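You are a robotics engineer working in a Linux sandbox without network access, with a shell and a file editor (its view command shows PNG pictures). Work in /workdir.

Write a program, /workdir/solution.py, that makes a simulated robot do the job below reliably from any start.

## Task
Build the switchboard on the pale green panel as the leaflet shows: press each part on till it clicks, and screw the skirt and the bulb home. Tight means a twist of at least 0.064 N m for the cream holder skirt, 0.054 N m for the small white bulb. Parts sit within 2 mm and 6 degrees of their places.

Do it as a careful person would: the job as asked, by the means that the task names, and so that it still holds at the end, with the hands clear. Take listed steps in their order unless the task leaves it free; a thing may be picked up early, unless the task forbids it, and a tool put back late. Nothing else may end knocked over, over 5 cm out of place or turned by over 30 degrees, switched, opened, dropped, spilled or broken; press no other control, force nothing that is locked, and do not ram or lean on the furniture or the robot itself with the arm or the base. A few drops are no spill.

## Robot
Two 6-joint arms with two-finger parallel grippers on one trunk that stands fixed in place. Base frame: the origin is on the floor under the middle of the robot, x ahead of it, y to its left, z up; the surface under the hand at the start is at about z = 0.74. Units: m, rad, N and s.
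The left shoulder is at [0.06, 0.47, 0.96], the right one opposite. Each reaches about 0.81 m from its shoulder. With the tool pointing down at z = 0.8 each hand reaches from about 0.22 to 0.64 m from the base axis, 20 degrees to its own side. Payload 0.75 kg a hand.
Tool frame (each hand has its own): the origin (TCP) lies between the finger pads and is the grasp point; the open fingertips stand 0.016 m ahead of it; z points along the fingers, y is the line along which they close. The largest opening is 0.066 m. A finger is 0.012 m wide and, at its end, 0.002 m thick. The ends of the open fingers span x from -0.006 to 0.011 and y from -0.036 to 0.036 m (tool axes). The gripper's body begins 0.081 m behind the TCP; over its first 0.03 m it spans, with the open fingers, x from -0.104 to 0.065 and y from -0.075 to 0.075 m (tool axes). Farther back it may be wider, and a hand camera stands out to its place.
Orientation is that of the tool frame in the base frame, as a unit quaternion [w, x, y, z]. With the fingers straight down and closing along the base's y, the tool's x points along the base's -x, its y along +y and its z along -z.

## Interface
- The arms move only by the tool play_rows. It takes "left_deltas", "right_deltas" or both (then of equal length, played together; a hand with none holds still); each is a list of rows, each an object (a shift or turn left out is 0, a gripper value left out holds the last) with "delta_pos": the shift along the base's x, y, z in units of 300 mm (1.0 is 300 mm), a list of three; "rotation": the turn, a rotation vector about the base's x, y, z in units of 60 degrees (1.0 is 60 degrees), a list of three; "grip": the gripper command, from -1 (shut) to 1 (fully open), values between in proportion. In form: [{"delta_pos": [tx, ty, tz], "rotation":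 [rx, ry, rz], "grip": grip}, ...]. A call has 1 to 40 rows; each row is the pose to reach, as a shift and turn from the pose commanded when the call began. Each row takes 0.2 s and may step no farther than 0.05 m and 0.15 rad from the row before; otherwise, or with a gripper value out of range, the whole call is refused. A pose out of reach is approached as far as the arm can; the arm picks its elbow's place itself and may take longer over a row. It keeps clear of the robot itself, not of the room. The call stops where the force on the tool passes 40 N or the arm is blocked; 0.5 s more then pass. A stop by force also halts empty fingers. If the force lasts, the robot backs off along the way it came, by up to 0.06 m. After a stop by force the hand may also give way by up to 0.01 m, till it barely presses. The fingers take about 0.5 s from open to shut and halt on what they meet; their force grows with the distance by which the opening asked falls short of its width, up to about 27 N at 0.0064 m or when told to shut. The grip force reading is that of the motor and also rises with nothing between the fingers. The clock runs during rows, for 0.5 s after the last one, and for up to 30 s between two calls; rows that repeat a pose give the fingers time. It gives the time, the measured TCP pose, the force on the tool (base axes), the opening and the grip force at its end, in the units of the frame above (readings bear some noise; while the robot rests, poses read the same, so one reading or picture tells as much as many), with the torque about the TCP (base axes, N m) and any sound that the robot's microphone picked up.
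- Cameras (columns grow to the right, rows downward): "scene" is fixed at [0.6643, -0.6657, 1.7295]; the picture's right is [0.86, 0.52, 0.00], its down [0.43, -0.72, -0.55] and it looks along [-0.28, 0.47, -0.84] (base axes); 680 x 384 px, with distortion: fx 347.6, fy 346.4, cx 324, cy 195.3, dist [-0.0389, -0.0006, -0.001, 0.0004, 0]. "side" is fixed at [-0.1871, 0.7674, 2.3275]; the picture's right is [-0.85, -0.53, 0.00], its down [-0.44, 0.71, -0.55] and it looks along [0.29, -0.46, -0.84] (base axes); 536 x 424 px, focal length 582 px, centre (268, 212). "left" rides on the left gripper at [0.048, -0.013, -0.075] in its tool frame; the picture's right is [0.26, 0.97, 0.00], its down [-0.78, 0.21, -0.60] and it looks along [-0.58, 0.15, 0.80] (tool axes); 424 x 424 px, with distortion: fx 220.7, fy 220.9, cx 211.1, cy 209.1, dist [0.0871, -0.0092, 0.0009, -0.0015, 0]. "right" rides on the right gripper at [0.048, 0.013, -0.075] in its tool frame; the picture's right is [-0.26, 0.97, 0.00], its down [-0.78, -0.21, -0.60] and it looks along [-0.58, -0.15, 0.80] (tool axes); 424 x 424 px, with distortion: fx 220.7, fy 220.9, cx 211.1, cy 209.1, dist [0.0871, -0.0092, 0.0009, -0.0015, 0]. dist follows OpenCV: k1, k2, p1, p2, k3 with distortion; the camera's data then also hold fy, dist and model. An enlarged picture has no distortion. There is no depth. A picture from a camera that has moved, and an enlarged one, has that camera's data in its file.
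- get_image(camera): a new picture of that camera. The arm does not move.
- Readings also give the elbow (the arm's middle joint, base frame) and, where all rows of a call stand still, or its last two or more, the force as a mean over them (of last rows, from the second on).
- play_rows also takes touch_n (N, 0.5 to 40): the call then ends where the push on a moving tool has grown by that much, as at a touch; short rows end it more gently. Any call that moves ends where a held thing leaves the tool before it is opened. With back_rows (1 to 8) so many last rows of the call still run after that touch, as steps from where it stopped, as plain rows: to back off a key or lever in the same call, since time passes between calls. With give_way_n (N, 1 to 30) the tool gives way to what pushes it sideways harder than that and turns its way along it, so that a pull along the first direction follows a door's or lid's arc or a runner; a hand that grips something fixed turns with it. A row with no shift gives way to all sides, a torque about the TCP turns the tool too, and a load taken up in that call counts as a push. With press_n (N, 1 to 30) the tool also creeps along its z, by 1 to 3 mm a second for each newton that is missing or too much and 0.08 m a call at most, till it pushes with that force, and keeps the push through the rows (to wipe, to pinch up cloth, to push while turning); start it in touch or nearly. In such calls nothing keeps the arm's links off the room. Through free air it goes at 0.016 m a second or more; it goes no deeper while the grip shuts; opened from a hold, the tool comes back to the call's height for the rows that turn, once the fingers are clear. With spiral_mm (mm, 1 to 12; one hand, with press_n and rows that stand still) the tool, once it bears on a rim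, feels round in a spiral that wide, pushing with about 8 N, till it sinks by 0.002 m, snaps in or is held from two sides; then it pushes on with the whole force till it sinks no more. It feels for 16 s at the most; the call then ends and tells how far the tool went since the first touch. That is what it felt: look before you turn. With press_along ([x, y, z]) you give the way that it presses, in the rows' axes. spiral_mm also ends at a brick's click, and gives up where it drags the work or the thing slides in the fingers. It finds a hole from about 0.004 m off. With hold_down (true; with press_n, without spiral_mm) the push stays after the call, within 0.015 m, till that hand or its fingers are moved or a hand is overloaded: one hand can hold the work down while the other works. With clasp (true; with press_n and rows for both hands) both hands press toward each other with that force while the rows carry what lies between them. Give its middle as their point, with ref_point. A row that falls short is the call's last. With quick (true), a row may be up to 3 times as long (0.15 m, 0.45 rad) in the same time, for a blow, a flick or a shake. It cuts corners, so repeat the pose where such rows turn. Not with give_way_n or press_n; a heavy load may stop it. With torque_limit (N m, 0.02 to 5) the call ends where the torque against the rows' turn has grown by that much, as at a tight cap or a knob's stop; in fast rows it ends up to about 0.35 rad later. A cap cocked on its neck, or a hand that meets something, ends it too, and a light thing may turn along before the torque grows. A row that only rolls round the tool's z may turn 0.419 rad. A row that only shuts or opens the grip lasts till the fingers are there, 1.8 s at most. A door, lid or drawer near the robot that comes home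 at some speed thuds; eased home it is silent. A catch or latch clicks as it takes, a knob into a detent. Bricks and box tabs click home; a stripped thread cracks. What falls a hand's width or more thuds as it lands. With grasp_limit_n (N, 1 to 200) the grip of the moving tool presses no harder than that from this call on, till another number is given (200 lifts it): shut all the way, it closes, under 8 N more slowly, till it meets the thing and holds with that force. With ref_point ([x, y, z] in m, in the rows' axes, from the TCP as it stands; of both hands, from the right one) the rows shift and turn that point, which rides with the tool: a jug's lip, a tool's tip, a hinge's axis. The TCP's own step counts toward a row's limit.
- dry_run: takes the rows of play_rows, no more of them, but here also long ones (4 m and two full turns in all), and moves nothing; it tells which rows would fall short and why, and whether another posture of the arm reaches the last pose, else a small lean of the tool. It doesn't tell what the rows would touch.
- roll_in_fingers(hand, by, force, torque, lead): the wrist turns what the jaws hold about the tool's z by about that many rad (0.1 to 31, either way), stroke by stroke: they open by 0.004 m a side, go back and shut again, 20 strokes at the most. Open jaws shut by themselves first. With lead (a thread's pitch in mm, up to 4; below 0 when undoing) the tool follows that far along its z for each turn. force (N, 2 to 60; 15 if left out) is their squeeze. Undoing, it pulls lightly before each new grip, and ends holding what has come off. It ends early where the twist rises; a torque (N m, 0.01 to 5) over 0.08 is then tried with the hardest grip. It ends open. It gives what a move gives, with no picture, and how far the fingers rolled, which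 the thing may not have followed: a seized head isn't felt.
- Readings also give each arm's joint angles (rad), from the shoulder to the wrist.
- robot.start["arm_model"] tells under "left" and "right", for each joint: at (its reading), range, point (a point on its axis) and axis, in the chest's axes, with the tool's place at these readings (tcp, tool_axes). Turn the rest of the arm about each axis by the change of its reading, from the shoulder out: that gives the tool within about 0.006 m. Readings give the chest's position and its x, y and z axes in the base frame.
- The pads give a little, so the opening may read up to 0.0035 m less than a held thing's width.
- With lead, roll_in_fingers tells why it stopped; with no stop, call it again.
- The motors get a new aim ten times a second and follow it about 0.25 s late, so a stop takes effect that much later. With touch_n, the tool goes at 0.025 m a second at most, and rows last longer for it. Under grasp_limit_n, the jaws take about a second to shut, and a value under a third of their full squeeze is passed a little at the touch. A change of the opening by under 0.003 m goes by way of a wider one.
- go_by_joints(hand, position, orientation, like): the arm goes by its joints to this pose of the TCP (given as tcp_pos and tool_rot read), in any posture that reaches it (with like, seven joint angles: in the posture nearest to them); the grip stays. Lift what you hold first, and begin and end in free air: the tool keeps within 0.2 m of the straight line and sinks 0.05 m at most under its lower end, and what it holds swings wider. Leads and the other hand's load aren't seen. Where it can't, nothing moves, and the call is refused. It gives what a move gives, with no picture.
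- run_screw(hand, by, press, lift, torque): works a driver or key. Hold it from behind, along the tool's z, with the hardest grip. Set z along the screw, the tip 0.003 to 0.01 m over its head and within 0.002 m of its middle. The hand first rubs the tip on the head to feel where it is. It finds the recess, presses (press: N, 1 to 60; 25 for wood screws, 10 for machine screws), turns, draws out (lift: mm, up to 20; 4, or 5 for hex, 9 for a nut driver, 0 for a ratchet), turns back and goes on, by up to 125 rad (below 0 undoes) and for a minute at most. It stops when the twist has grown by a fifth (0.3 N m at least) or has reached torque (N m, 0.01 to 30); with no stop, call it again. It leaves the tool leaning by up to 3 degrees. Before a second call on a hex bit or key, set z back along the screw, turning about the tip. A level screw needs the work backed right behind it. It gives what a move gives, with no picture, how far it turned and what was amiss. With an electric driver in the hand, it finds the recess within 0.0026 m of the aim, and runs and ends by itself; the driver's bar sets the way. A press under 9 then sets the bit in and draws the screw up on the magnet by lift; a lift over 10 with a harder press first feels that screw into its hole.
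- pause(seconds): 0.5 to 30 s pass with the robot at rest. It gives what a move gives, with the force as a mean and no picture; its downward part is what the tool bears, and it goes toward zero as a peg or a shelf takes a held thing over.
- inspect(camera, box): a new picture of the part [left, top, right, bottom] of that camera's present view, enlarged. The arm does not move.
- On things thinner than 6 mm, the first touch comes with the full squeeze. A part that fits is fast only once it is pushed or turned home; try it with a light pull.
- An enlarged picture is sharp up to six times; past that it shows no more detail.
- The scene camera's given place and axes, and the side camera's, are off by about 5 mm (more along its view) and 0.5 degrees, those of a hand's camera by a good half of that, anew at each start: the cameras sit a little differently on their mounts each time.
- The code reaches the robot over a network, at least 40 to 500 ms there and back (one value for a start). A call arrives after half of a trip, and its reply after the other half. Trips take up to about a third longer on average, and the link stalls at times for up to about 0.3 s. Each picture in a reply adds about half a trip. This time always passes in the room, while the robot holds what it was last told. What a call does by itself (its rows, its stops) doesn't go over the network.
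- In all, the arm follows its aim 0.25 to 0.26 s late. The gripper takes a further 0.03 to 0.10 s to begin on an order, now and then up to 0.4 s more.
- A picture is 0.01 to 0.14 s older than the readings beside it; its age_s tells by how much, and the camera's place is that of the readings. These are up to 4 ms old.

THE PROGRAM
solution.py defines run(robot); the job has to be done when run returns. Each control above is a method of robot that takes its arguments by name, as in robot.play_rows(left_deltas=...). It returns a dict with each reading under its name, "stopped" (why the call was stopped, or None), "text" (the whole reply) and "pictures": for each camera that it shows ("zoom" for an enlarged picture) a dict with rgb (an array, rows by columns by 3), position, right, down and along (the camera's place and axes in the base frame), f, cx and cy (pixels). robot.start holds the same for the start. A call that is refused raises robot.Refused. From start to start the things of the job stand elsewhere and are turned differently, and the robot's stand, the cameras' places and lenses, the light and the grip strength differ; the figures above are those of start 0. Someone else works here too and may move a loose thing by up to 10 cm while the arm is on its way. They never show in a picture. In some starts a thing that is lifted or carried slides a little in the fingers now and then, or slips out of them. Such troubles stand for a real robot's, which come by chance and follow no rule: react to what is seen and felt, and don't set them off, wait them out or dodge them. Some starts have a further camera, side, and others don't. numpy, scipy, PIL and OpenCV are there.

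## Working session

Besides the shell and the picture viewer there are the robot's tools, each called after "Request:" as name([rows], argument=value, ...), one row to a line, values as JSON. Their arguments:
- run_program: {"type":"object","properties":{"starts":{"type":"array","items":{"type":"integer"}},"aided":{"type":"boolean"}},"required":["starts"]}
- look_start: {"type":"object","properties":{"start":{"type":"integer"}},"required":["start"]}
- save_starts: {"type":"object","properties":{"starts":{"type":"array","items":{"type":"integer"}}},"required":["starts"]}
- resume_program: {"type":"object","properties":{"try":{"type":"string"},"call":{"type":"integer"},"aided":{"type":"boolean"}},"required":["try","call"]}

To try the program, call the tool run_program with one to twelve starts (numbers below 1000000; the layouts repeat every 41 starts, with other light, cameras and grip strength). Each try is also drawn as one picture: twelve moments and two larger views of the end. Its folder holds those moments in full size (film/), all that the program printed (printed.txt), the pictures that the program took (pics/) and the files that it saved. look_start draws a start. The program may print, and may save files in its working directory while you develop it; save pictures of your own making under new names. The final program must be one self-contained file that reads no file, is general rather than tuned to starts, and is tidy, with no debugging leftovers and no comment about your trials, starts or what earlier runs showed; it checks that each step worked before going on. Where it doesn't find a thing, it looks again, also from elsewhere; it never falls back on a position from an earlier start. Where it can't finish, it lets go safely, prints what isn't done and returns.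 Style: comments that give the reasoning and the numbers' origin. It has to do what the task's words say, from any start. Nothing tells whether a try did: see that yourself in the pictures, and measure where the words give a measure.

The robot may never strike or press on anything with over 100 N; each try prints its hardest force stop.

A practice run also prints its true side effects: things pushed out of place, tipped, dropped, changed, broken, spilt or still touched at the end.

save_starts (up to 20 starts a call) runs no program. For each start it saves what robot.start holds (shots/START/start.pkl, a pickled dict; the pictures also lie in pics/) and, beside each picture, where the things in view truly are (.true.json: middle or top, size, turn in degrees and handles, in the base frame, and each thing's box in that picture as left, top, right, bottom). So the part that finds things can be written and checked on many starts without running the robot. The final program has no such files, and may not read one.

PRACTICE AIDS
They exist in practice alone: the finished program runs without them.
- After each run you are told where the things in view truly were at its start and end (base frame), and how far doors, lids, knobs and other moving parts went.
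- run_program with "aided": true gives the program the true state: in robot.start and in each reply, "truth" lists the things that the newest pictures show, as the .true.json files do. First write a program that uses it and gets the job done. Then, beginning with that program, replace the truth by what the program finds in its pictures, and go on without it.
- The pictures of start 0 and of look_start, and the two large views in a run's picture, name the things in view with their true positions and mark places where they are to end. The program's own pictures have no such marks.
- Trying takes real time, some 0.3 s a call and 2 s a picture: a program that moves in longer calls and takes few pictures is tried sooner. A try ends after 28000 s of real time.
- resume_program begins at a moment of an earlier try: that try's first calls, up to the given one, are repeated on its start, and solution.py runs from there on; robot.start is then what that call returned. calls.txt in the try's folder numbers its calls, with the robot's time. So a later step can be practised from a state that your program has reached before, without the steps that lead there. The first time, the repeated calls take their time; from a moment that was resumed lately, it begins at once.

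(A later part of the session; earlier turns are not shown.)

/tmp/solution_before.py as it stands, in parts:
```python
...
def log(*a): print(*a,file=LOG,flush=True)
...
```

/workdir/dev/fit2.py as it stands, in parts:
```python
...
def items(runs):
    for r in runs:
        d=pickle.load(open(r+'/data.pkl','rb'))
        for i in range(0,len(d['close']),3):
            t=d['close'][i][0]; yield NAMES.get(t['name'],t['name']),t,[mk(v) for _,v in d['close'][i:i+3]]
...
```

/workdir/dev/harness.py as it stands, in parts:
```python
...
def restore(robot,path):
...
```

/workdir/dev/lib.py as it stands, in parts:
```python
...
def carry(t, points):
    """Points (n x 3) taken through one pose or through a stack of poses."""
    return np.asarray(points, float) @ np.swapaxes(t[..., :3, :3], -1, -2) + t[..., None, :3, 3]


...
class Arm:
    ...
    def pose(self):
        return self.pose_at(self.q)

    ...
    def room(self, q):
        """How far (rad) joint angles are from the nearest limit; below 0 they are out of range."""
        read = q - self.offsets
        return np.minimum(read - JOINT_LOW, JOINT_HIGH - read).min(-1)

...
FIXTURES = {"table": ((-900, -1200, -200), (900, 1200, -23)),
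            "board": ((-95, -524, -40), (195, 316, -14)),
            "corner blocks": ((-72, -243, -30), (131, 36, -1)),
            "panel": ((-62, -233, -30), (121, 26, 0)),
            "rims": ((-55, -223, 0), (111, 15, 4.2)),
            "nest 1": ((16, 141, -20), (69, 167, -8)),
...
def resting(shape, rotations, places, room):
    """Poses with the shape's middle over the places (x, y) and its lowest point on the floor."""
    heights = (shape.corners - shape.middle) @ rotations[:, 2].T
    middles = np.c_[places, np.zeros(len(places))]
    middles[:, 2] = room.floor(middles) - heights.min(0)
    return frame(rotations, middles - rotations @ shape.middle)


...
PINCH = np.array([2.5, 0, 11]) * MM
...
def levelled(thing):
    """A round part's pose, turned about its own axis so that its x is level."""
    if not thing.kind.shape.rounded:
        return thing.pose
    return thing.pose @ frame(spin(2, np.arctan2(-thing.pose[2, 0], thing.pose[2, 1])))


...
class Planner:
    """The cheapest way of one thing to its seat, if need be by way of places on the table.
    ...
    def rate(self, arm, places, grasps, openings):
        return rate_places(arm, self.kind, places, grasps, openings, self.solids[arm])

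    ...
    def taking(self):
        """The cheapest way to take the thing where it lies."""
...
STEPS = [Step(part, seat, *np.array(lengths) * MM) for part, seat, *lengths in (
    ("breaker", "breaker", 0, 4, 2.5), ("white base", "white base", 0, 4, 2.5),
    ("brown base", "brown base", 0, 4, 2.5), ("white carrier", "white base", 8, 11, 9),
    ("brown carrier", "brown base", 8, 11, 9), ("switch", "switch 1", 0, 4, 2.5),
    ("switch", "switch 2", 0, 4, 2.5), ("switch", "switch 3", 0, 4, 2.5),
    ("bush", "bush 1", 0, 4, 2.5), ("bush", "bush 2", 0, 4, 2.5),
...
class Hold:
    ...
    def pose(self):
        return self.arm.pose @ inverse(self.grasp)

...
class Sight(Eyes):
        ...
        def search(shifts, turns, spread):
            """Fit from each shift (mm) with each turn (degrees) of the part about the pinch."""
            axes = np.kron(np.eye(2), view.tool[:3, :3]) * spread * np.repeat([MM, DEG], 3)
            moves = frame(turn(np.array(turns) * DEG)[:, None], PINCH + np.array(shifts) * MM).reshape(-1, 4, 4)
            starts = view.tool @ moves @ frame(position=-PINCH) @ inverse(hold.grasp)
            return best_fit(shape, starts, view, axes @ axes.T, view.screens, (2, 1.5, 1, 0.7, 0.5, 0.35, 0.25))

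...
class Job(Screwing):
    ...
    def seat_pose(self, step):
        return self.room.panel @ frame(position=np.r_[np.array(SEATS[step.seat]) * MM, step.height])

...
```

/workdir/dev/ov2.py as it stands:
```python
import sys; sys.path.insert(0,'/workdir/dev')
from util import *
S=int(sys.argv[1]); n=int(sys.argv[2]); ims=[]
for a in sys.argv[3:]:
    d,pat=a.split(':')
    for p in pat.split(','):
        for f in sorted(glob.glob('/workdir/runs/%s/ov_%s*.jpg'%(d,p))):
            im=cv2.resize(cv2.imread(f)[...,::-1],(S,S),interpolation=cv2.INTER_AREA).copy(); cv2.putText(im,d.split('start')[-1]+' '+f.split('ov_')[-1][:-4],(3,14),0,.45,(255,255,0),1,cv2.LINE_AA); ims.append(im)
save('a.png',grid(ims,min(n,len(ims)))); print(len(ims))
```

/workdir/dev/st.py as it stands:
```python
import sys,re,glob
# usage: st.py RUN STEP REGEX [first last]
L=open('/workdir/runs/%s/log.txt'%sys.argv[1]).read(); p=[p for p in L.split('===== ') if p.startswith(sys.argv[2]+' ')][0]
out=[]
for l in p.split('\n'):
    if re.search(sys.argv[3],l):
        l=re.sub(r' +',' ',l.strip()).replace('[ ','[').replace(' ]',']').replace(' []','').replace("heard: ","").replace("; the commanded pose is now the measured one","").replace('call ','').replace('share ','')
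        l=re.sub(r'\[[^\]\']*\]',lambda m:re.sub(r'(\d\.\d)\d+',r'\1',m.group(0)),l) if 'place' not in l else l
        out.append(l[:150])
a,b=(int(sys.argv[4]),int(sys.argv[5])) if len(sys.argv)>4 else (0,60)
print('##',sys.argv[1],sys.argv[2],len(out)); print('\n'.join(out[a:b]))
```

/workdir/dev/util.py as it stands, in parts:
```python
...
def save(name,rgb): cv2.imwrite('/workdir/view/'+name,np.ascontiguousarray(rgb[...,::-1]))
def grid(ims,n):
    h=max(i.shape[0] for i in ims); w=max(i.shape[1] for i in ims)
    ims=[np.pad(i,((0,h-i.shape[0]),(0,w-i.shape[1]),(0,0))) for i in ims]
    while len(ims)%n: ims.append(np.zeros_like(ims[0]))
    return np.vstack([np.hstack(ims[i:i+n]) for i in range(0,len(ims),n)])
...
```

```bash
cd /workdir && python3 dev/st.py 035_start214 0 . 0 70; echo; grep -h "_panel" runs/035_start214/log.txt | awk 'NR%5==1' | cut -c1-100 | head -16
```

```text
## 035_start214 0 79
0 ('breaker', 'breaker')
009_see breaker 0 q0.70 (727 235)
010_see
plan left total 18.7 pinch [0. 0. 23.] lean 37 in part 38 w 60 open 66
011_lying 0.67 [-0. 0.4 -0.7]
at [-0.7 -0.4 -1.1] [-25. 8.4 6.2]
shut 59.0
wide 0.29 -> 0.32
012_held 0.29 w 6.0 [3.7 0.1 0.0] [-0.3 3.6 0.6]
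TROUBLE Trouble the breaker is not in the fingers as it should be fetch>pick_up>take>see_held
wide 0.30 -> 0.31
013_held 0.30 w 6.0 [3.8 0.3 0.8] [-0.1 0.3 0.7]
place: direct 7.2 via 8.1 (7.4) drop 0 [0.27 0.13 0.74] up 1.0
!! 151 fetch>press_on>line_up>bring>travel ['snap']
wide 0.33 -> 0.36
014_held 0.33 w 6.0 [0.3 -0.3 -1.0] [0.3 -2.2 0.1]
015_panel 0.60 [1.0 -0.4 -0.3] [-0.0 -0.0 0.0]
!! 153 fetch>press_on>line_up>move ['stopped in row 3 (left hand): the force on the tool passed its limit at 40 N (the readings are from after the sto
TROUBLE Trouble stopped in row 3 (left hand): the force on the tool passed its limit at 40 N (the readings are from after the stop) fetch>press_on>lin
wide 0.38 -> 0.36
016_held 0.38 w 6.0 [0.0 -1.1 0.1] [0.1 -1.0 0.5]
place: direct 6.0 via 7.9 (7.2) drop 0 [0.27 0.19 0.74] up 1.0
wide 0.37 -> 0.37
017_held 0.37 w 6.0 [0.1 -0.7 -0.6] [0.1 0.8 0.0]
018_panel 0.57 [0.2 -0. -0.4] [-0.0 0.0 0.2]
near [0.0 0.2 24.2] [0.0 -0.0 -0.3] [-11.7 13.7 20.6] 6.0
wide 0.38 -> 0.38
019_held 0.38 w 6.0 [0.0 -0.5 0.2] [0.4 -0.9 0.6]
020_panel 0.58 [1.0 -0.7 -0.6] [-0.0 0.0 0.2]
!! 161 fetch>press_on>line_up>move ['stopped in row 4 (left hand): the force on the tool passed its limit at 40 N (the readings are from after the sto
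TROUBLE Trouble stopped in row 4 (left hand): the force on the tool passed its limit at 40 N (the readings are from after the stop) fetch>press_on>lin
wide 0.39 -> 0.39
021_held 0.39 w 6.4 [-0.3 0.2 -0.7] [0.5 0.9 0.7]
place: direct inf via 8.0 (7.4) drop 0 [0.27 0.13 0.74] up 1.0
!! 165 fetch>set_down>bring>travel ['stopped in row 8 (left hand): the force on the tool passed its limit at 40 N (the readings are from after the sto
TROUBLE Trouble stopped in row 8 (left hand): the force on the tool passed its limit at 40 N (the readings are from after the stop) fetch>set_down>bri
022_again 0.50 [3.0 -0.3 0.7]
023_see breaker 3 q0.62 (494 73); lamp body 0 q0.41 (447 189)
024_see
025_see breaker 3 q0.73 (493 73)
026_see
plan left total 1.5 pinch [0. 0. 14.7] lean 10 in part 8 w 32 open 43
027_lying 0.72 [0.6 0.1 -0.0]
at [-0.3 0.4 -1.5] [-5.7 5.2 4.5]
shut 31.3
028_held 0.67 w 31.3 [1.8 -0.9 0.4] [0.0 1.9 -0.3]
029_held 0.61 w 31.3 [-0.0 -0.0 0.0] [0.0 0.0 0.0]
030_panel 0.35 [-1.6 -1.6 0.6] [-0.1 -0.0 -0.5]
near [-1.5 2.8 9.0] [-0.7 -0.5 0.1] [-16.1 17.4 -0.4] 31.3
031_held 0.59 w 31.3 [-0.0 -0.0 -0.0] [0.0 0.1 -0.]
032_panel 0.38 [-3.4 0.4 2.5] [-0.4 -0.3 0.2]
near [-0.4 1.2 4.2] [-0.4 -0.4 -0.1] [25.1 -24.7 -10.] 31.3
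033_held 0.58 w 31.3 [0.0 0.0 0.0] [-0.0 -0.5 0.0]
034_panel 0.34 [-1.0 0.6 2.0] [-0.3 -0.9 0.5]
near [-0.5 0.7 7.8] [-0.4 -0.0 -0.0] [24.8 -21.9 -8.8] 31.3
035_held 0.60 w 31.3 [0. -0.0 -0.0] [0.1 -0.0 0.0]
036_panel 0.40 [-1.5 -1.3 1.8] [0.0 -0.2 -0.1]
step [0.2 0.5 6.5] [0.3 0.5 -0.1] [-17. 15.9 3.1] 31.3
mouth [0.2 0.5 6.5] [0.3 0.5 -0.1] [-17. 15.9 3.1] 31.3
in0 [0.6 -1.2 4.6] [0.5 0.4 0.0] [-19.5 19.3 1.8] 31.3
in0 [0.7 -1.3 3.6] [0.7 0.3 0.1] [-17.5 16.8 2.8] 31.3
in0 [1.2 -1.8 3.2] [0.7 0.3 0.0] [-20. 20.4 1.1] 31.3
in1 [0.8 -1.8 2.4] [0.6 0.1 0.1] [-19.8 20.1 2.3] 31.3
relaxed [0.8 -1.9 2.8] [0.5 0.1 0.1] [-0.2 0.1 -1.1] 31.3
037_panel 0.50 [-1.8 -4.0 0.1] [0.1 0.0 0.2]
038_seated 0.66 [0.1 0.8 1.1] [-1.0 -0.6 -0.5]
tips [0.2 -0.5 0.5] [-3.2 4.8 5.1]
039_panel 0.50 [-1.3 -3.6 -1.9] [0.4 0.5 0.2]
040_seated 0.65 [-0.9 0.2 2.4] [-2.0 -0.7 -0.5]
at [-0.1 -0.5 -0.8] [-9.5 10.1 -3.4]

    015_panel share 0.60 [ 1.04 -0.49 -0.3 ] [-0.02 -0.01  0.09]
    034_panel share 0.34 [-1.09  0.64  2.02] [-0.31 -0.93  0.52]
    044_panel share 0.45 [-0.97 -2.72  1.1 ] [ 0.55  0.12 -0.29]
    062_panel share 0.51 [-0.54 -2.07  0.99] [-0.28  0.01  0.08]
    075_panel share 0.55 [-0.27 -1.3   0.84] [-0.12  0.46 -0.25]
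    098_panel share 0.55 [-0.12  0.85  1.44] [-0.54 -0.15 -0.31]
    111_panel share 0.52 [-0.3   0.32  1.65] [-1.02 -0.28 -0.22]
    130_panel share 0.69 [-0.67  0.31  0.81] [-0.37 -0.14 -0.22]
    156_panel share 0.72 [ 0.16 -0.5   1.11] [-0.18 -0.09 -0.21]
    179_panel share 0.65 [0.27 1.45 3.46] [ 0.05 -0.03  0.48]
    192_panel share 0.70 [-0.15  0.63  4.28] [-0.88  0.04 -0.02]
    206_panel share 0.46 [ 1.01 -0.99  1.84] [-0.37  0.01 -1.22]
    225_panel share 0.64 [-0.56  0.63  3.04] [-0.57 -0.09 -0.88]
    238_panel share 0.54 [-1.05 -0.8   4.53] [-1.07 -1.68  0.14]
    248_panel share 0.49 [-1.6  -2.92  4.24] [-0.67 -1.43 -0.15]
    258_panel share 0.47 [-2.06 -3.18  3.81] [-0.56 -1.29 -0.2 ]
```

```bash
cd /workdir && python3 dev/st.py 035_start218 13 . 0 120
```

```text
## 035_start218 13 172
13 ('lens', 'lamp body')
164_see lens 4 q0.89 (557 201)
165_see
plan left total 7.5 pinch [0. 0. 11.] lean 4 in part 0 w 18 open 29
166_lying 0.80 [-0.6 -1.3 -0.4]
at [-0.1 -0.1 0.3] [-10.5 5. -1.2]
shut 16.9
167_held 0.72 w 16.9 [-0.8 0.6 -0.6] [0.0 -1.3 0.0]
place: direct inf via 6.5 (6.5) drop 0 [0.27 -0. 0.74] up 1.0
168_held 0.83 w 16.9 [0.0 0.0 -0.3] [0.1 0.1 0.0]
down [0.4 0.0 -2.0] [-4.9 12.8 3.5]
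169_see lens 0 q0.93 (273 -1)
170_see
plan right total 0.5 pinch [0. 0. 11.] lean 0 in part 0 w 18 open 29
171_lying 0.91 [-0.2 0.0 -0.5]
at [0.0 0.0 -0.3] [-3.4 -8.6 -1.8]
shut 17.1
172_held 0.86 w 17.1 [0.1 0.3 0.7] [-0.0 -0.3 -0.]
wide 0.49 -> 0.72
173_held 0.72 w 17.1 [-2.6 -0.2 2.0] [0.0 -29.2 0.0]
174_panel 0.68 [0.2 -0.4 -0.2] [-0.2 -0.2 -0.0]
TROUBLE Trouble the lens has slid in the fingers fetch>press_on>line_up>check_grasp
175_held 0.87 w 17.1 [-0.1 -0.2 0.1] [0.0 -1.0 0.0]
176_held 0.82 w 17.1 [-0.2 0.0 0.3] [0.0 0.2 0.0]
177_panel 0.73 [-0.0 -0.3 -0.1] [0.2 -0.1 -0.0]
near [0.8 -1.0 16.4] [-0.0 -0.2 -0.1] [3.9 0.3 4.7] 17.1
178_held 0.79 w 17.1 [-0.0 -0.0 0.2] [0.1 0.2 0.0]
179_panel 0.72 [-0.2 -0.4 -0.1] [0.2 -0.1 0.0]
step [-0.3 -0.3 11.5] [-0.4 -0.0 -0.1] [-11.7 -5.5 2.7] 17.1
mouth [-0.3 -0.3 11.5] [-0.4 -0.0 -0.1] [-11.7 -5.5 2.7] 17.1
in0 [0.2 -0.3 9.2] [-0.3 -0.1 0.] [-4.7 -1.9 3.9] 17.1
in0 [0.0 -0.2 6.5] [-0.3 -0.1 0.0] [-0.3 -0.5 3.6] 17.1
in0 [0.3 -0.0 5.6] [-0.2 -0.0 0.2] [-3.2 -0.9 6.5] 17.1
in0 [0.8 0.4 5.5] [-0. 0.0 0.1] [4.2 1.8 6.6] 17.1
in1 [0.5 0.6 5.7] [0.0 0.1 0.1] [-9.4 -3.8 6.5] 17.1
in2 [1.2 1.3 5.5] [0.2 0.2 0.1] [1.2 0.1 8.9] 17.1
relaxed [1.2 1.3 5.5] [0.2 0.2 0.1] [1.2 0.1 8.9] 17.1
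180_panel 0.66 [0.1 -0.2 -0.4] [0.3 -0.3 0.0]
181_seated 0.27 [-0.2 0.5 -8.7] [-0.2 -0.0 0.0]
tips [-0.2 0.0 -0.9] [0.9 1.8 3.6]
F3 [-1.1 -0.6 -4.7] [-0.1 0.3 -0.1] [-3.9 -2.2 3.]
F6 [-1.9 -1.0 -6.1] [-0.2 0.4 -0.1] [4. 2.6 12.2]
!! 681 secure>push_home>press ['pop']
F9 [-2.2 -0.9 -7.1] [-0.2 0.4 -0.1] [2.1 0.6 17.2]
182_panel 0.66 [0.5 0.0 -0.5] [-0.2 -0.1 -0.2]
183_seated 0.63 [-0.3 -0.4 -1.6] [-1.6 0.3 0.0]
at [0.3 0.0 -0.9] [-1.3 -1.9 3.9]
F3 [0.1 -0.1 0.] [-0. -0. -0.] [-2.8 -1.8 10.3]
F6 [0.1 -0.1 0.] [-0. -0. -0.] [-1.3 -0.9 13.6]
F9 [0.1 -0.1 0.0] [0.0 -0.1 0.0] [10. 7.4 17.3]
F12 [0.1 -0.1 0.0] [0.0 -0.1 0.0] [-1.1 -0.5 19.2]
F15 [0.1 -0.2 0.0] [0.0 -0.0 0.] [-3. -1.6 22.1]
F18 [0.1 -0.2 -0.0] [0.0 -0.0 0.] [7.7 5.3 25.3]
F21 [-0.0 -0.4 -0.9] [-0. 0. 0.1] [-5.8 -4.4 27.6]
!! 699 secure>press_again>press>relax ['pop']
184_panel 0.64 [0.5 0.1 -0.5] [-0.2 -0.0 0.]
185_seated 0.46 [-0.0 0.1 -0.7] [0.2 0.0 -0.0]
TROUBLE Missing the lens is not in its seat as it should be secure>press_again>see_seated
186_again 0.48 [1.1 0.5 -0.7]
187_see lens 180 q0.26 (550 -159)
188_see
189_see lens 180 q0.76 (550 -159)
190_see
TROUBLE Stuck no grasp takes the lens fetch>pick_up>taking>taking
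191_see lens 180 q0.76 (550 -159)
192_see
TROUBLE Stuck no grasp takes the lens fetch>pick_up>taking>taking
193_see lens 180 q0.77 (550 -159)
194_see
TROUBLE Stuck no grasp takes the lens fetch>pick_up>taking>taking
195_see lens 6 q0.82 (550 -159)
196_see
plan right total 6.0 pinch [3.1 0. 11.] lean 10 in part 8 w 18 open 29
197_lying 0.72 [0.2 -0.7 -0.4]
at [0.3 0.1 1.0] [-5.4 -2.5 -0.9]
shut 16.9
198_held 0.65 w 16.9 [-0.6 -0.4 0.9] [0.2 -2.2 -0.0]
199_held 0.65 w 16.9 [-0.0 -0.0 0.5] [0.0 -1.4 -0.0]
200_panel 0.57 [0.2 -0.2 -0.5] [-0.0 -0.1 0.0]
near [0.2 0.6 15.9] [0.0 -0.1 -0.2] [-15.7 -11.5 0.2] 16.9
201_held 0.65 w 16.9 [-0.0 -0.0 0.1] [0.1 -0.0 -0.0]
202_panel 0.57 [-0.1 -0.3 -0.5] [0.0 -0.0 0.2]
step [0.2 0.4 13.6] [-0.0 0.0 0.0] [-5.4 -3.6 2.4] 16.9
step [0.6 0.7 12.5] [-0.0 -0.1 0.0] [2.4 2.5 4.9] 16.9
mouth [-0.0 -0.0 11.9] [-0.0 0.1 0.0] [3.6 2.2 4.] 16.9
in0 [-0.1 -0.3 10.4] [0.0 0.2 0.0] [-7.4 -4.4 5.2] 16.9
!! 746 fetch>press_on>slide_in>steer ['snap']
in0 [0.1 -0.0 10.3] [0.0 0.0 0.0] [-4.1 -3.4 5.7] 16.9 ['snap']
relaxed [0.1 -0.0 10.3] [0.0 0.0 0.0] [-4.1 -3.4 5.7] 16.9 ['snap']
MEND 2 lamp body
203_panel 0.61 [0.1 0.1 -0.2] [-0.1 -0.0 0.0]
204_seated 0.62 [-0.3 -0.5 -1.5] [-1.7 0.4 0.0]
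at [-0.6 -0.0 -1.0] [-5. -3.1 -2.1]
!! 757 secure>mend>press_again>grip_gently>open_to ['pop']
!! 758 secure>mend>press_again>grip_gently>open_to ['snap']
F3 [-0.8 -0.3 -0.3] [-0. 0.1 -0.] [12.3 8.7 10.2]
F6 [-0.8 -0.3 -0.2] [-0. 0.1 -0.] [-14.8 -8.7 10.2]
F9 [-0.7 -0.3 -0.2] [-0.0 0.0 0.] [-13.3 -9. 13.5]
F12 [-0.7 -0.4 -0.2] [-0.0 0.0 0.] [0.2 -1.1 17.6]
F15 [-0.7 -0.4 -0.2] [-0.0 0.0 0.] [0. -0.9 24.]
MEND 2 lens
205_panel 0.60 [0.1 0.0 -0.5] [-0.2 -0.0 0.0]
206_seated 0.60 [0.1 0.1 3.3] [0.2 -0.1 0.0]
tips [1.2 1.3 2.8] [-2.5 -0.3 6.1]
F3 [0.2 -0.3 -0.6] [-0.0 0.0 -0.] [2. 2.4 7.6]
F6 [0.6 -0.2 -0.9] [-0. 0. 0.] [3.6 2.9 13.7]
F9 [0.8 -0.1 -1.0] [0.0 -0.0 0.] [-5.4 -3.7 14.7]
F12 [1.1 -0.0 -1.2] [0. -0.1 0.] [10.2 6.9 21.1]
F15 [1.0 -0.2 -1.6] [0.1 0. 0.1] [0.1 0.4 21.3]
MEND 2 lamp body
207_panel 0.65 [0.0 0.1 -0.7] [-0.0 -0.0 0.0]
208_seated 0.53 [-0.2 -0.5 -1.5] [-1.6 0.6 0.0]
at [11.0 -4. 9.2] [11.8 -2.9 20.3]
TROUBLE Trouble the fingers have met something secure>mend>press_again>come_down
!! 791 recover>let_go>move ['pop']
209_again 0.41 [-1.1 1.6 -0.0]
210_see lens 90 q0.45 (476 -92)
211_see
MEND 3 lamp body
212_panel 0.61 [-1.9 -0.5 0.4] [0.0 -0.0 1.2]
```

```bash
cd /workdir && python3 dev/ov2.py 340 4 035_start218:178,181,183,185,189,201,204,206,208,210 035_start214:012,014 && python3 dev/st.py 035_start218 13 . 120 150; grep -n "DEV" src/j_hands.py | cut -c1-140 | tail -8
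```

```text
12
## 035_start218 13 172
213_seated 0.40 [0. -0.7 -3.6] [-1.2 0.3 -0.]
!! 801 secure>mend>press_again>come_down>move ['snap']
!! 802 secure>mend>press_again>come_down>settle>steer ['stopped in row 2 (right hand): the force on the tool passed its limit at 40 N (the readings ar
TROUBLE Trouble stopped in row 2 (right hand): the force on the tool passed its limit at 40 N (the readings are from after the stop) secure>mend>press
214_again 0.42 [0.4 -0.3 -0.4]
215_see
216_see
MEND 2 lamp body
217_panel 0.63 [0.0 -0.2 -0.4] [-0.0 -0.1 -0.0]
218_seated 0.40 [-0.2 -0.3 -2.0] [-0.7 0.3 0.0]
!! 817 secure>mend>press_again>come_down>settle>steer ['stopped in row 2 (right hand): the force on the tool passed its limit at 40 N (the readings ar
TROUBLE Trouble stopped in row 2 (right hand): the force on the tool passed its limit at 40 N (the readings are from after the stop) secure>mend>press
219_again 0.41 [0.6 -0.0 -0.6]
220_see
221_see
MEND 2 lamp body
222_panel 0.59 [0.6 -0.1 -0.5] [-0.0 0. -0.4]
223_seated 0.29 [0.1 0.1 0.7] [0.2 -0.3 -0.]
at [0.1 0.2 -0.0] [14.6 10.3 -6.2]
!! 833 secure>mend>press_again>grip_gently>open_to ['pop']
!! 835 secure>mend>press_again>press ['snap']
F3 [-0.4 -0.3 -0.2] [-0.1 0.1 -0.1] [-10.5 -7.9 12.9]
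MEND 2 lens
224_panel 0.67 [0.4 0.1 -0.4] [-0.2 -0.0 0.0]
225_seated 0.48 [-0.0 0.2 -1.8] [1.2 0.1 -0.0]
TROUBLE Missing the lens is not in its seat as it should be secure>mend>push_home>see_seated
226_again 0.47 [0.0 -0.0 -0.6]
227_see lens 90 q0.59 (546 -78)
228_see
229_see lens 90 q0.76 (545 -79)
138:        state(arm, hold.grasp, seen, 'mouth')  #DEV
151:            state(arm, hold.grasp, seat, 'in%d' % misses)  #DEV
166:            log('     F%d' % force, arm.astray(start, PINCH) * 1e3, turn_vector(arm.pose[:3, :3] @ start[:3, :3].T) / DEG, arm.force)  #
182:            state(arm, hold.grasp, seat, 'relaxed')  #DEV
216:        log('    tips', arm.astray(tool, tips[k]) * 1e3, arm.force)  #DEV
243:            log('  no grasp on', thing.name)  #DEV
266:        log('    fast?', height * 1e3)  #DEV
276:            log('    pull', height * 1e3, (arm.pose - start)[:3, 3] * 1e3, arm.force, thing.seated)  #DEV
```

View /workdir/view/a.png

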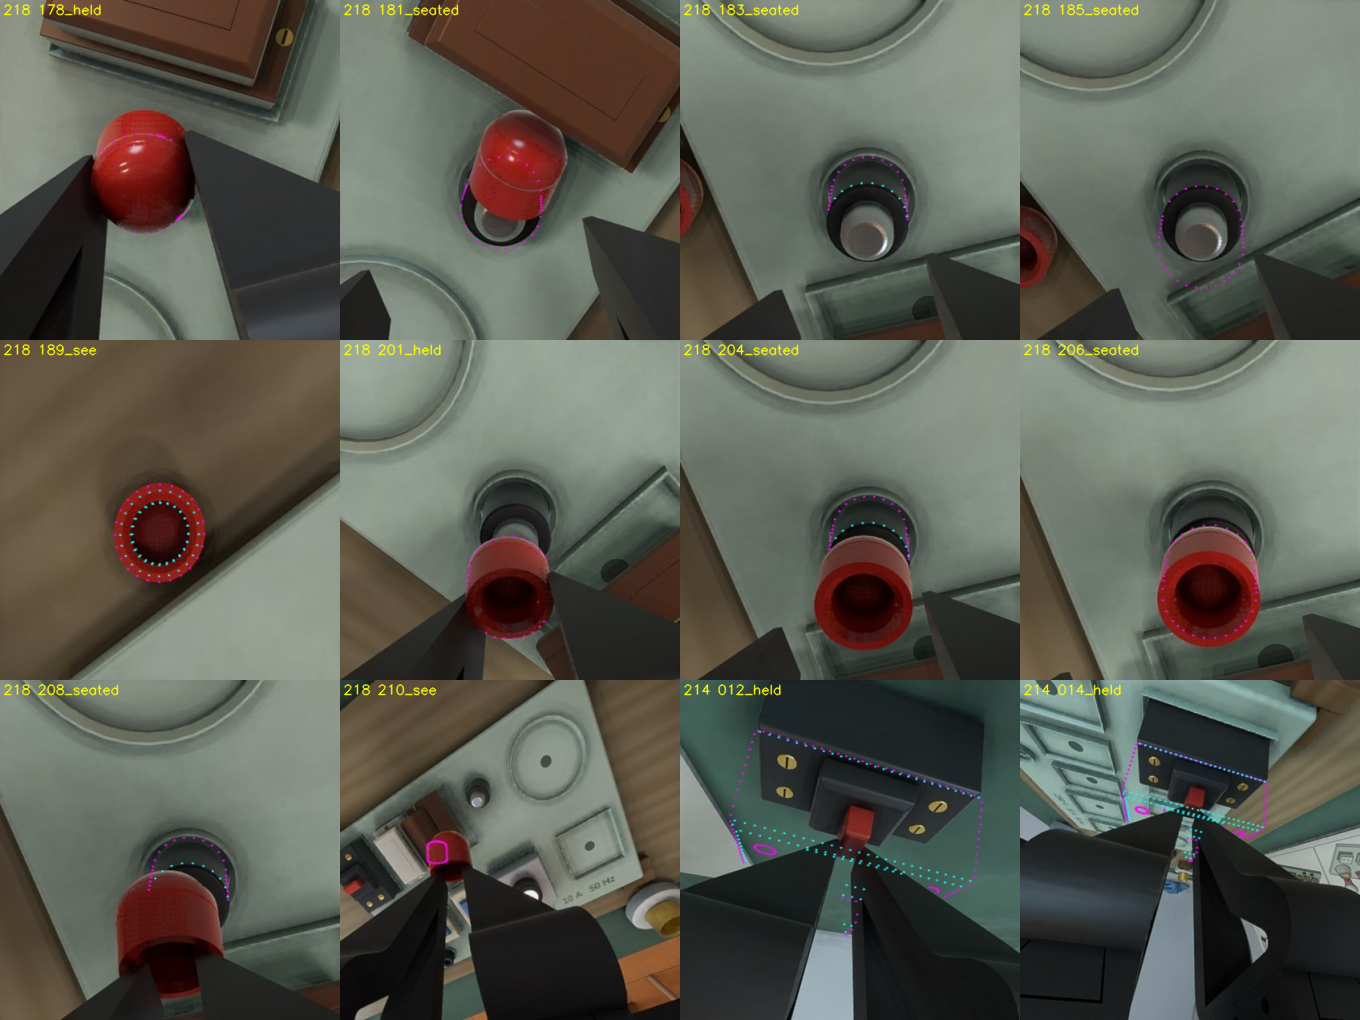

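```bash
cd /workdir; cat > dev/att2.py <<'EOF'
import sys,os; os.chdir('/tmp')
exec(open('/workdir/dev/lib.py').read()); exec(open('/workdir/dev/harness.py').read())
job=restore(None,'/workdir/runs/035_start218/state_13.pkl'); room=job.room; rng=np.random.default_rng(1)
thing=next(t for t in room.things if t.name=='lens'); kind=thing.kind; step=STEPS[13]
for rest in (kind.rests[0],kind.rests[-1]):
  thing.pose=resting(kind.shape,rest[None],np.array([[.550,-.159]]),room)[0]; print(thing.pose[:3,3],thing.middle)
  p=Planner(job.arms,room,thing,job.seat_pose(step),rng)
  for arm in job.arms:
    c,_=p.rate(arm,levelled(thing)[None],p.grasps.poses,p.grasps.openings); ok=np.isfinite(c[0]); print(arm.name,ok.sum(),c.min(), np.unique(np.round(carry(p.grasps.poses[ok],PINCH[None])[:,0]*1e3,1),axis=0).tolist())
  try: t=p.taking(); print(t.cost,t.rough)
  except Trouble as e: print('STUCK')
EOF
time python3 dev/att2.py; grep -n "def examine" -A48 src/h_work.py | grep -v "#DEV$"; grep -n "^STEPS" -B8 -A14 src/h_work.py
```

```text
[ 0.55 -0.16  0.75] [ 0.55 -0.16  0.76]
right 0 inf []
left 0 inf []
STUCK
[ 0.55 -0.16  0.77] [ 0.55 -0.16  0.76]
right 0 inf []
left 0 inf []
STUCK
170:    def examine(self, thing):
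171-        """Look closely at a thing that has been seen from afar; search near by if it has gone."""
172-        radius = thing.kind.shape.radius
173-        found = self.look_round(thing.middle, radius + 25 * MM, (0.14, 0.2), 12 * MM + radius / 2)
174-        for other in found:
175-            other.examined = np.linalg.norm(other.middle - thing.middle) < 25 * MM
176-        self.room.things = [t for t in self.room.things if not (t.examined and t.quality < 0.33)]
177-        if not any(other.examined for other in found) and thing.quality > 0.3:
178-            self.search_near(thing.middle)
179-
180-    def locate(self, name, seat):
181-        """A loose part of this name, freshly examined."""
182-        family = next(colours for _, colours in FAMILIES if self.kinds[name].colour in colours)
183-        for thing in self.room.loose():
184-            thing.examined = False
185-        for _ in range(9):
186-            loose = self.room.loose()
187-            named = [t for t in loose if t.name == name]
188-            if any(t.examined for t in named):
189-                return next(t for t in named if t.examined)
190-            # Failing the name, it may have been taken for another part of its colour.
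191-            named = named or [t for t in loose if t.kind.colour in family and not t.examined and (
192-                t.quality < 0.45 or [u.name for u in loose].count(t.name) > self.wanted.count(t.name))]
193-            if not named:
194-                break
195-            self.examine(min(named, key=lambda t: np.linalg.norm(t.middle - seat[:3, 3]) - t.quality))
196-        if self.lost_at is not None:
197-            views = self.views_round(self.lost_at, 60 * MM, (0.14, 0.2))
198-            thing = views and find_by_edges(name, self.kinds[name], self.lost_at, views, self.room, self.rng)
199-            if thing:
201-                self.room.things.append(thing)
202-                return thing
203-        # The next try begins from a new survey.
204-        self.survey()
205-        raise Trouble(f"the {name} is not to be found")
1-# ---------------------------------------------------------------------------------------------
2-# Getting about and looking
3-# ---------------------------------------------------------------------------------------------
4-
5-# The leaflet's steps. Each has its part and seat, and in mm: how high the part sits above the
6-# panel, over what depth it slides in, and how far above home its catch or thread begins to bear.
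7-Step = collections.namedtuple("Step", "part seat height depth bearing")
8:STEPS = [Step(part, seat, *np.array(lengths) * MM) for part, seat, *lengths in (
9-    ("breaker", "breaker", 0, 4, 2.5), ("white base", "white base", 0, 4, 2.5),
10-    ("brown base", "brown base", 0, 4, 2.5), ("white carrier", "white base", 8, 11, 9),
11-    ("brown carrier", "brown base", 8, 11, 9), ("switch", "switch 1", 0, 4, 2.5),
12-    ("switch", "switch 2", 0, 4, 2.5), ("switch", "switch 3", 0, 4, 2.5),
13-    ("bush", "bush 1", 0, 4, 2.5), ("bush", "bush 2", 0, 4, 2.5),
14-    ("regulator", "regulator", 0, 4, 2.5), ("lamp body", "lamp body", 0, 4, 2.5),
15-    ("knob", "regulator", 24, 10, 5.5), ("lens", "lamp body", 17, 8, 4),
16-    ("holder", "holder", 0, 4, 2.5), ("outlet base", "outlet base", 0, 4, 2.5),
17-    ("skirt", "holder", 16, 22, 5.5), ("cover", "outlet base", 13, 7, 4.5),
18-    ("bulb", "holder", 19, 19, 10.5))]
19-
20-
21-def square(middle, half_x, half_y):
22-    return middle + np.array([(a * half_x, b * half_y, 0) for a in (-1, 1) for b in (-1, 1)])
real	1m39.652s
user	2m6.545s
sys	0m12.317s
```

```bash
cd /workdir && python3 - <<'EOF'
import glob,re,numpy as np
for f in sorted(glob.glob('runs/03[2-5]_*/log.txt')):
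    step=None
    for l in open(f):
        if l.startswith('====='): step=l.strip()[6:30]
        m=re.search(r'(\d+)_held share ([\d.]+) w ([\d.]+) \[(.*?)\] \[(.*?)\]',l)
        if m:
            r=np.array(m.group(5).split(),float); d=np.array(m.group(4).split(),float)
            if np.linalg.norm(r)>8 or np.linalg.norm(d)>6 or float(m.group(2))<0.42: print(f[5:18],step,m.group(1),m.group(2),m.group(3),d.round(0),r.round(0))
EOF
```

```text
032_start78/l 13 ('lens', 'lamp body') 020 0.62 16.9 [-0. -1. -2.] [  0. -14.  -0.]
034_start122/ None 005 0.55 25.5 [-6. -0.  0.] [-1.  0. -1.]
035_start214/ 0 ('breaker', 'breaker') 012 0.29 6.0 [4. 0. 0.] [-0.  4.  1.]
035_start214/ 0 ('breaker', 'breaker') 013 0.30 6.0 [4. 0. 1.] [-0.  0.  1.]
035_start214/ 0 ('breaker', 'breaker') 014 0.33 6.0 [ 0. -0. -1.] [ 0. -2.  0.]
035_start214/ 0 ('breaker', 'breaker') 016 0.38 6.0 [ 0. -1.  0.] [ 0. -1.  0.]
035_start214/ 0 ('breaker', 'breaker') 017 0.37 6.0 [ 0. -1. -1.] [0. 1. 0.]
035_start214/ 0 ('breaker', 'breaker') 019 0.38 6.0 [ 0. -1.  0.] [ 0. -1.  1.]
035_start214/ 0 ('breaker', 'breaker') 021 0.39 6.4 [-0.  0. -1.] [1. 1. 1.]
035_start216/ None 005 0.32 26.7 [-1.  0. -0.] [ 0.  0. -2.]
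035_start216/ None 006 0.36 26.7 [-0.  0.  0.] [ 0.  0. -1.]
035_start218/ 13 ('lens', 'lamp body') 173 0.72 17.1 [-3. -0.  2.] [  0. -29.   0.]
035_start220/ None 010 0.62 21.8 [-6.  1.  6.] [1. 9. 2.]
035_start327/ 1 ('white base', 'white  020 0.48 54.3 [-12.   0.  15.] [ 1. -0.  2.]
035_start40/l 0 ('breaker', 'breaker') 011 0.72 59.0 [ 3. -0.  5.] [ 0.  3. -0.]
```

```bash
cd /workdir && cat > dev/att2.py <<'EOF'
import sys,os; os.chdir('/tmp')
exec(open('/workdir/dev/lib.py').read()); exec(open('/workdir/dev/harness.py').read())
job=restore(None,'/workdir/runs/035_start218/state_13.pkl'); room=job.room; rng=np.random.default_rng(1)
thing=next(t for t in room.things if t.name=='lens'); kind=thing.kind; step=STEPS[13]
print(room.panel[:3,3])
for var in (0,1):
 if var:
  del FIXTURES['corner blocks']
 for rest in (kind.rests[0],kind.rests[-1]):
  thing.pose=resting(kind.shape,rest[None],np.array([[.550,-.159]]),room)[0]
  p=Planner(job.arms,room,thing,job.seat_pose(step),rng)
  for arm in job.arms:
    c,_=p.rate(arm,levelled(thing)[None],p.grasps.poses,p.grasps.openings); ok=np.isfinite(c[0]); print(var,rest[2,2],arm.name,ok.sum(),c.min())
EOF
time python3 dev/att2.py; python3 dev/ov2.py 640 2 035_start218:186 035_start214:022
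```

```text
[ 0.41 -0.02  0.76]
0 1.0 right 0 inf
0 1.0 left 0 inf
0 -1.0 right 0 inf
0 -1.0 left 0 inf
1 1.0 right 31 0.0408224581638977
1 1.0 left 0 inf
1 -1.0 right 40 0.028417598547982
1 -1.0 left 0 inf
2
real	0m7.417s
user	0m4.103s
sys	0m0.519s
```

View /workdir/view/a.png

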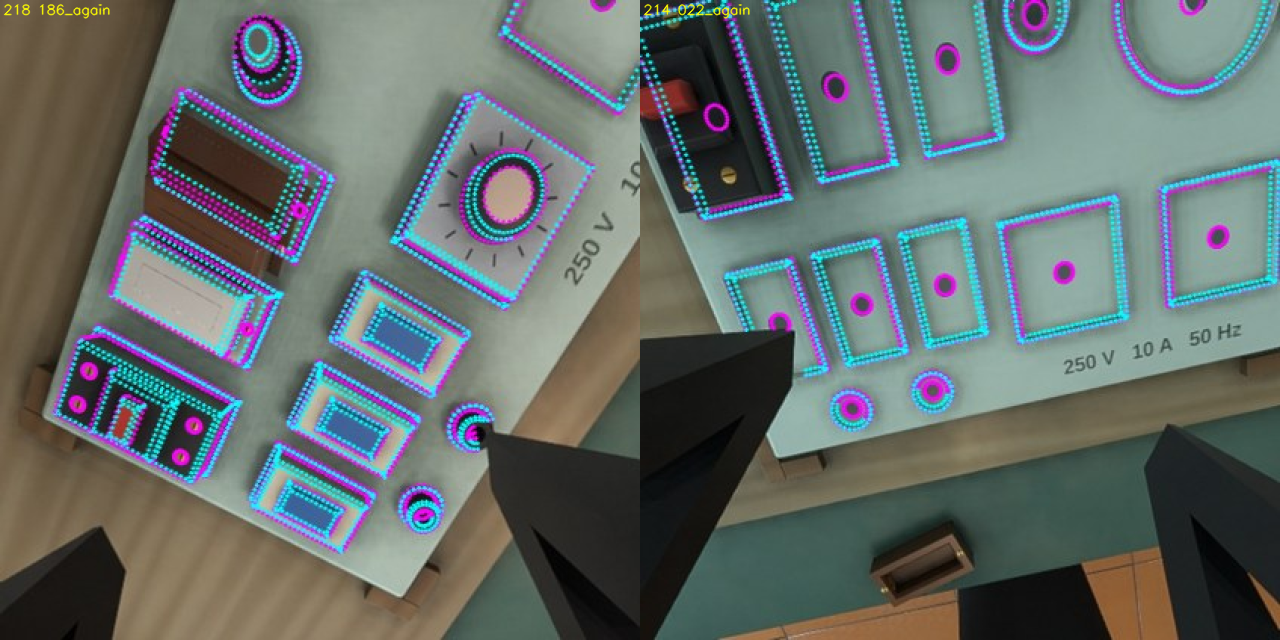

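```bash
cd /workdir && python3 - <<'EOF'
import glob,re,numpy as np,collections
D=collections.defaultdict(list); low=[]
for f in sorted(glob.glob('runs/03[2-5]_*/log.txt')):
    step=None; L=open(f).read().split('\n')
    for i,l in enumerate(L):
        if l.startswith('====='): step=l.split("'")[1]
        m=re.search(r'(\d+)_seated share ([\d.]+) \[(.*?)\] \[(.*?)\]',l)
        if m:
            d=np.array(m.group(3).split(),float); sh=float(m.group(2))
            if 'tips' in L[i+1] or 'tips' in L[i+2]:
                F=[re.search(r'F(\d+) \[(.*?)\]',x) for x in L[i+1:i+5]]; F=[float(x.group(2).split()[2]) for x in F if x]
                D[step].append((sh,d[2],F[0] if F else 0))
            if d[2]<-3 or sh<0.38: low.append((f[5:18],step,m.group(1),sh,d[2]))
for k,v in D.items():
    v=np.array(v); print(k,len(v),'share',np.sort(v[:,0])[:6],'z',np.percentile(v[:,1],[0,10,50,90,100]).round(1),'F3',np.sort(v[:,2]+np.maximum(v[:,1],0))[:5].round(1))
for x in low: print(x)
EOF
grep -n "corner blocks\|FIXTURES\|fixtures()" src/*.py; grep -n "def travel" -A32 src/h_work.py | grep -v "#DEV$"
```

```text
lens 60 share [0.27 0.6  0.68 0.73 0.74 0.75] z [-8.8 -1.6 -0.9  0.8  3.3] F3 [-4.7 -2.4 -2.2 -1.6 -1.5]
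knob 11 share [0.6  0.61 0.63 0.64 0.65 0.65] z [-2.   0.6  1.3  1.8  2.9] F3 [-0.7 -0.5 -0.1 -0.   0. ]
cover 11 share [0.7  0.72 0.72 0.74 0.75 0.76] z [1.5 1.6 2.1 2.5 2.9] F3 [0.1 0.4 1.1 1.1 1.2]
breaker 1 share [0.66] z [1.2 1.2 1.2 1.2 1.2] F3 [1.2]
holder 1 share [0.75] z [2.9 2.9 2.9 2.9 2.9] F3 [-3.6]
('035_start218/', 'lens', '181', 0.27, np.float64(-8.79))
('035_start218/', 'lens', '213', 0.4, np.float64(-3.64))
('035_start218/', 'lens', '223', 0.29, np.float64(0.72))
src/e_room.py:77:FIXTURES = {"table": ((-900, -1200, -200), (900, 1200, -23)),
src/e_room.py:79:            "corner blocks": ((-72, -243, -30), (131, 36, -1)),
src/e_room.py:130:                for name, (low, high) in FIXTURES.items()}
src/e_room.py:153:        return (list(self.fixtures().values()) + STAND + self.unseen
src/e_room.py:163:        for name, (low, high) in FIXTURES.items():
src/f_find.py:38:    fixtures = room.fixtures()
src/g_plan.py:159:    solids = [s for name, s in room.fixtures().items() if name not in ("table", "board")]
src/h_work.py:140:        spots = spots[self.room.fixtures()["panel"].distance(spots) > 0]
47:    def travel(self, arm, goal, opening=None, hold=None, rest=1):
48-        """Take the arm, and what it holds, to joint angles, with the other arm parked."""
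49-        if self.active not in (arm, None):
50-            self.travel(self.active, self.parked(self.active), rest=0)
51-        self.active = arm
52-        arm.regain_aim()
53-        points = hand_at(max(arm.width, opening or 0))
54-        if hold:
55-            points = np.vstack([points, hold.spots[::2]])
56-        solids = self.room.solids(arm, hold and hold.thing)
57-        arm.follow(find_way(arm, goal, points, solids), rest, opening)
58-
59-    def nearest_arm(self, point):
60-        """The arm whose shoulder is nearer, with 8 cm allowed for the one that is at work."""
61-        return min(self.arms, key=lambda arm: np.linalg.norm(arm.shoulder - point) - 0.08 * (arm is self.active))
62-
63-    def view_of(self, arm, target, half, distances, sight=-UP):
64-        """Look at a square round the target, as nearly along the line of sight as the room allows."""
65-        q, tools, sights = aimed_poses(arm, target, distances, self.rng, 4000, 70 * DEG)
66-        order = np.argsort(angle_between(sights, sight) + 0.12 * np.abs(q - arm.q).sum(1))[:200]
67-        order = order[clearance(tools[order], hand_at(FULL_OPENING), self.room.solids(arm)) > 25 * MM]
68-        if not len(order):
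69-            return None
70-        self.travel(arm, q[order[0]], FULL_OPENING)
71-        return arm.look(target + half * np.r_[np.eye(3), -np.eye(3)], 1.0)
72-
73-    # ----- calibrating
74-
75-    def find_panel(self):
76-        for y in (0, -0.12, 0.12, -0.06, 0.06, -0.2, 0.2):
77-            target = np.array([0.44, y, PANEL_Z])
78-            view = self.view_of(self.nearest_arm(target), target, 0.19, (0.3, 0.36))
79-            match = view and match_dots(view)
```

```bash
cd /workdir && sed -n 30,52p src/f_find.py; sed -n 90,109p src/k_screw.py | grep -v "#DEV$"; grep -n "def play" -A36 src/b_arm.py | grep -v "#DEV$"; python3 - <<'EOF'
import sys; sys.path.insert(0,'/workdir/dev')
from util import *
ims=[cv2.resize(cv2.imread('/workdir/runs/033_start40/pics/%s_zoom.png'%k)[...,::-1],(600,600)) for k in ('132','134')]
save('a.png',grid(ims,2))
EOF
```

```text
    colours = np.dstack([logs[..., 1], logs[..., 0] - logs[..., 1], logs[..., 2] - logs[..., 1]])
    pixels = np.moveaxis(np.indices(logs.shape[:2])[::-1], 0, -1).reshape(-1, 2) * 2 + 0.5
    ground = view.on_level(pixels, BOARD_Z)
    local = carry(inverse(room.table), ground)[:, :2]
    known = ((local > TABLE_CORNERS[0]) & (local < TABLE_CORNERS[1])).all(1)
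    # The leaflet's foot is lower than the board, so the rays are followed farther.
    known &= ~hidden(view.on_level(pixels, BOARD_Z - 20 * MM), view.eye, np.vstack([view.screens, room.screens()]))
    known, near, expected = known.reshape(logs.shape[:2]), {}, np.zeros_like(colours)
    fixtures = room.fixtures()
    for name in ("table", "board", "panel"):
        flat = np.c_[ground[:, :2], np.full(len(ground), fixtures[name].pose[2, 3])]
        beyond = fixtures[name].distance(flat).reshape(known.shape)
        expected[beyond < 0], near[name] = GROUNDS[name][0], beyond < 25 * MM
    near["cup"] = near["board"]
    # The light's own colour is what most of the ground agrees on; it may drift over the picture.
    surplus = colours - expected
    cast = np.median(surplus[known], 0) if known.any() else np.zeros(3, np.float32)
    for reach in (80, 80, 30):
        weight = (likeness(surplus - cast, (0, 0, 0), (0.25, 0.25, 0.06)) * known).astype(np.float32)
        total = cv2.blur(np.dstack([surplus * weight[..., None], weight]), (2 * reach + 1,) * 2)
        cast = (total[..., :3] + 0.02 * cast) / (total[..., 3:] + 0.02)
    colours -= cast
    bare = np.max([likeness(colours, *GROUNDS[name]) * near[name] for name in GROUNDS], 0) + 0.04
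        for _ in range(int(10 * np.pi / angle) + 4):
            turned, stopped = self.stroke(hold, seat, astray[2, 3], angle, *EFFORTS[effort])
            height = max(astray[2, 3] - PITCHES[thing.name] * turned / (2 * np.pi), 0)
            back = np.linspace(turned, 0, int(2 * turned / NOTCH) + 2)
            arm.follow(arm.joints_for(shifted(seat @ frame(spin(2, -back)) @ grasp, height * UP)))
            thing.pose = shifted(home, height * UP)
            seat, astray = self.see_seated(arm, thing, home)
            down = astray[2, 3] < 2.5 * MM
            # A hitch in the thread may stop one stroke. The part is tight when another one
            # reaches the twist as well, before the hand has turned by much more than the pads give.
            stops += stopped and down
            if stopped and stops >= (2 if turned < 35 * DEG else 3):
                thing.tight = True
                return self.let_go(arm)
            idle = 0.0 if astray[2, 3] < lowest - 0.5 * MM else idle + turned
            lowest = lowest if idle else astray[2, 3]
            # If the part turns without sinking, the fingers slip or the holder turns along.
            if idle > (85 if down else 300) * DEG:
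                effort, idle = min(effort + 1, len(EFFORTS) - 1), 0.0
        raise Trouble(f"the {thing.name} does not come home")
144:    def play(self, aims, grips=None, **options):
145-        """Send the joint aims as rows, splitting steps that are too long for one row."""
146-        grips = [self.grip] * len(aims) if grips is None else grips
147-        steps, last = [], self.aim
148-        for aim, grip in zip(aims, grips):
149-            distance, angle = gap(forward(last, self.shoulder), forward(aim, self.shoulder))
150-            count = int(max(distance / 0.046, angle / 0.138)) + 1
151-            steps += [(last + (aim - last) * (k + 1) / count, grip) for k in range(count)]
152-            last = aim
153-        for first in range(0, len(steps), 40):
154-            origin, rows = forward(self.aim, self.shoulder), []
155-            for aim, grip in steps[first:first + 40]:
156-                tool = forward(aim, self.shoulder)
157-                rotation = turn_vector(tool[:3, :3] @ origin[:3, :3].T)
158-                rows.append({"delta_pos": ((tool[:3, 3] - origin[:3, 3]) / 0.3).tolist(),
159-                             "rotation": (rotation / (60 * DEG)).tolist(), "grip": float(grip)})
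160-            self.note(self.robot.play_rows(**{f"{self.name}_deltas": rows}, **options))
161-            self.aim, self.grip = aim, grip
163-            if self.reply["stopped"] or "out of reach" in self.reply["text"]:
164-                # The robot has dropped the rest of the rows; it now aims about where it is.
165-                self.aim, self.aim_known = self.read - self.lag_after(0), False
166-                return self.reply["stopped"] or "out of reach"
167-        return None
168-
169-    def lag_after(self, ways, q=None):
170-        """The lag of joints that have moved forward (1), back (-1) or not at all (0)."""
171-        _, shoulder, elbow, *_ = self.q if q is None else q
172-        lag = self.lag + LOAD_LAG * (UPPER_ARM * np.sin(shoulder + ELBOW_BEND) + FOREARM * np.sin(shoulder + elbow))
173-        return (lag[0] * (1 + ways) + lag[1] * (1 - ways)) / 2
174-
175-    def aims_for(self, path, ways=0):
176-        """Aims that lead each joint by its lag, and the way each joint moves last."""
177-        aims, last = [], self.q
178-        for q in path:
179-            ways, last = np.clip(ways + (q - last) / TREMBLE, -1, 1), q
180-            aims.append(q - self.offsets - self.lag_after(ways, q))
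```

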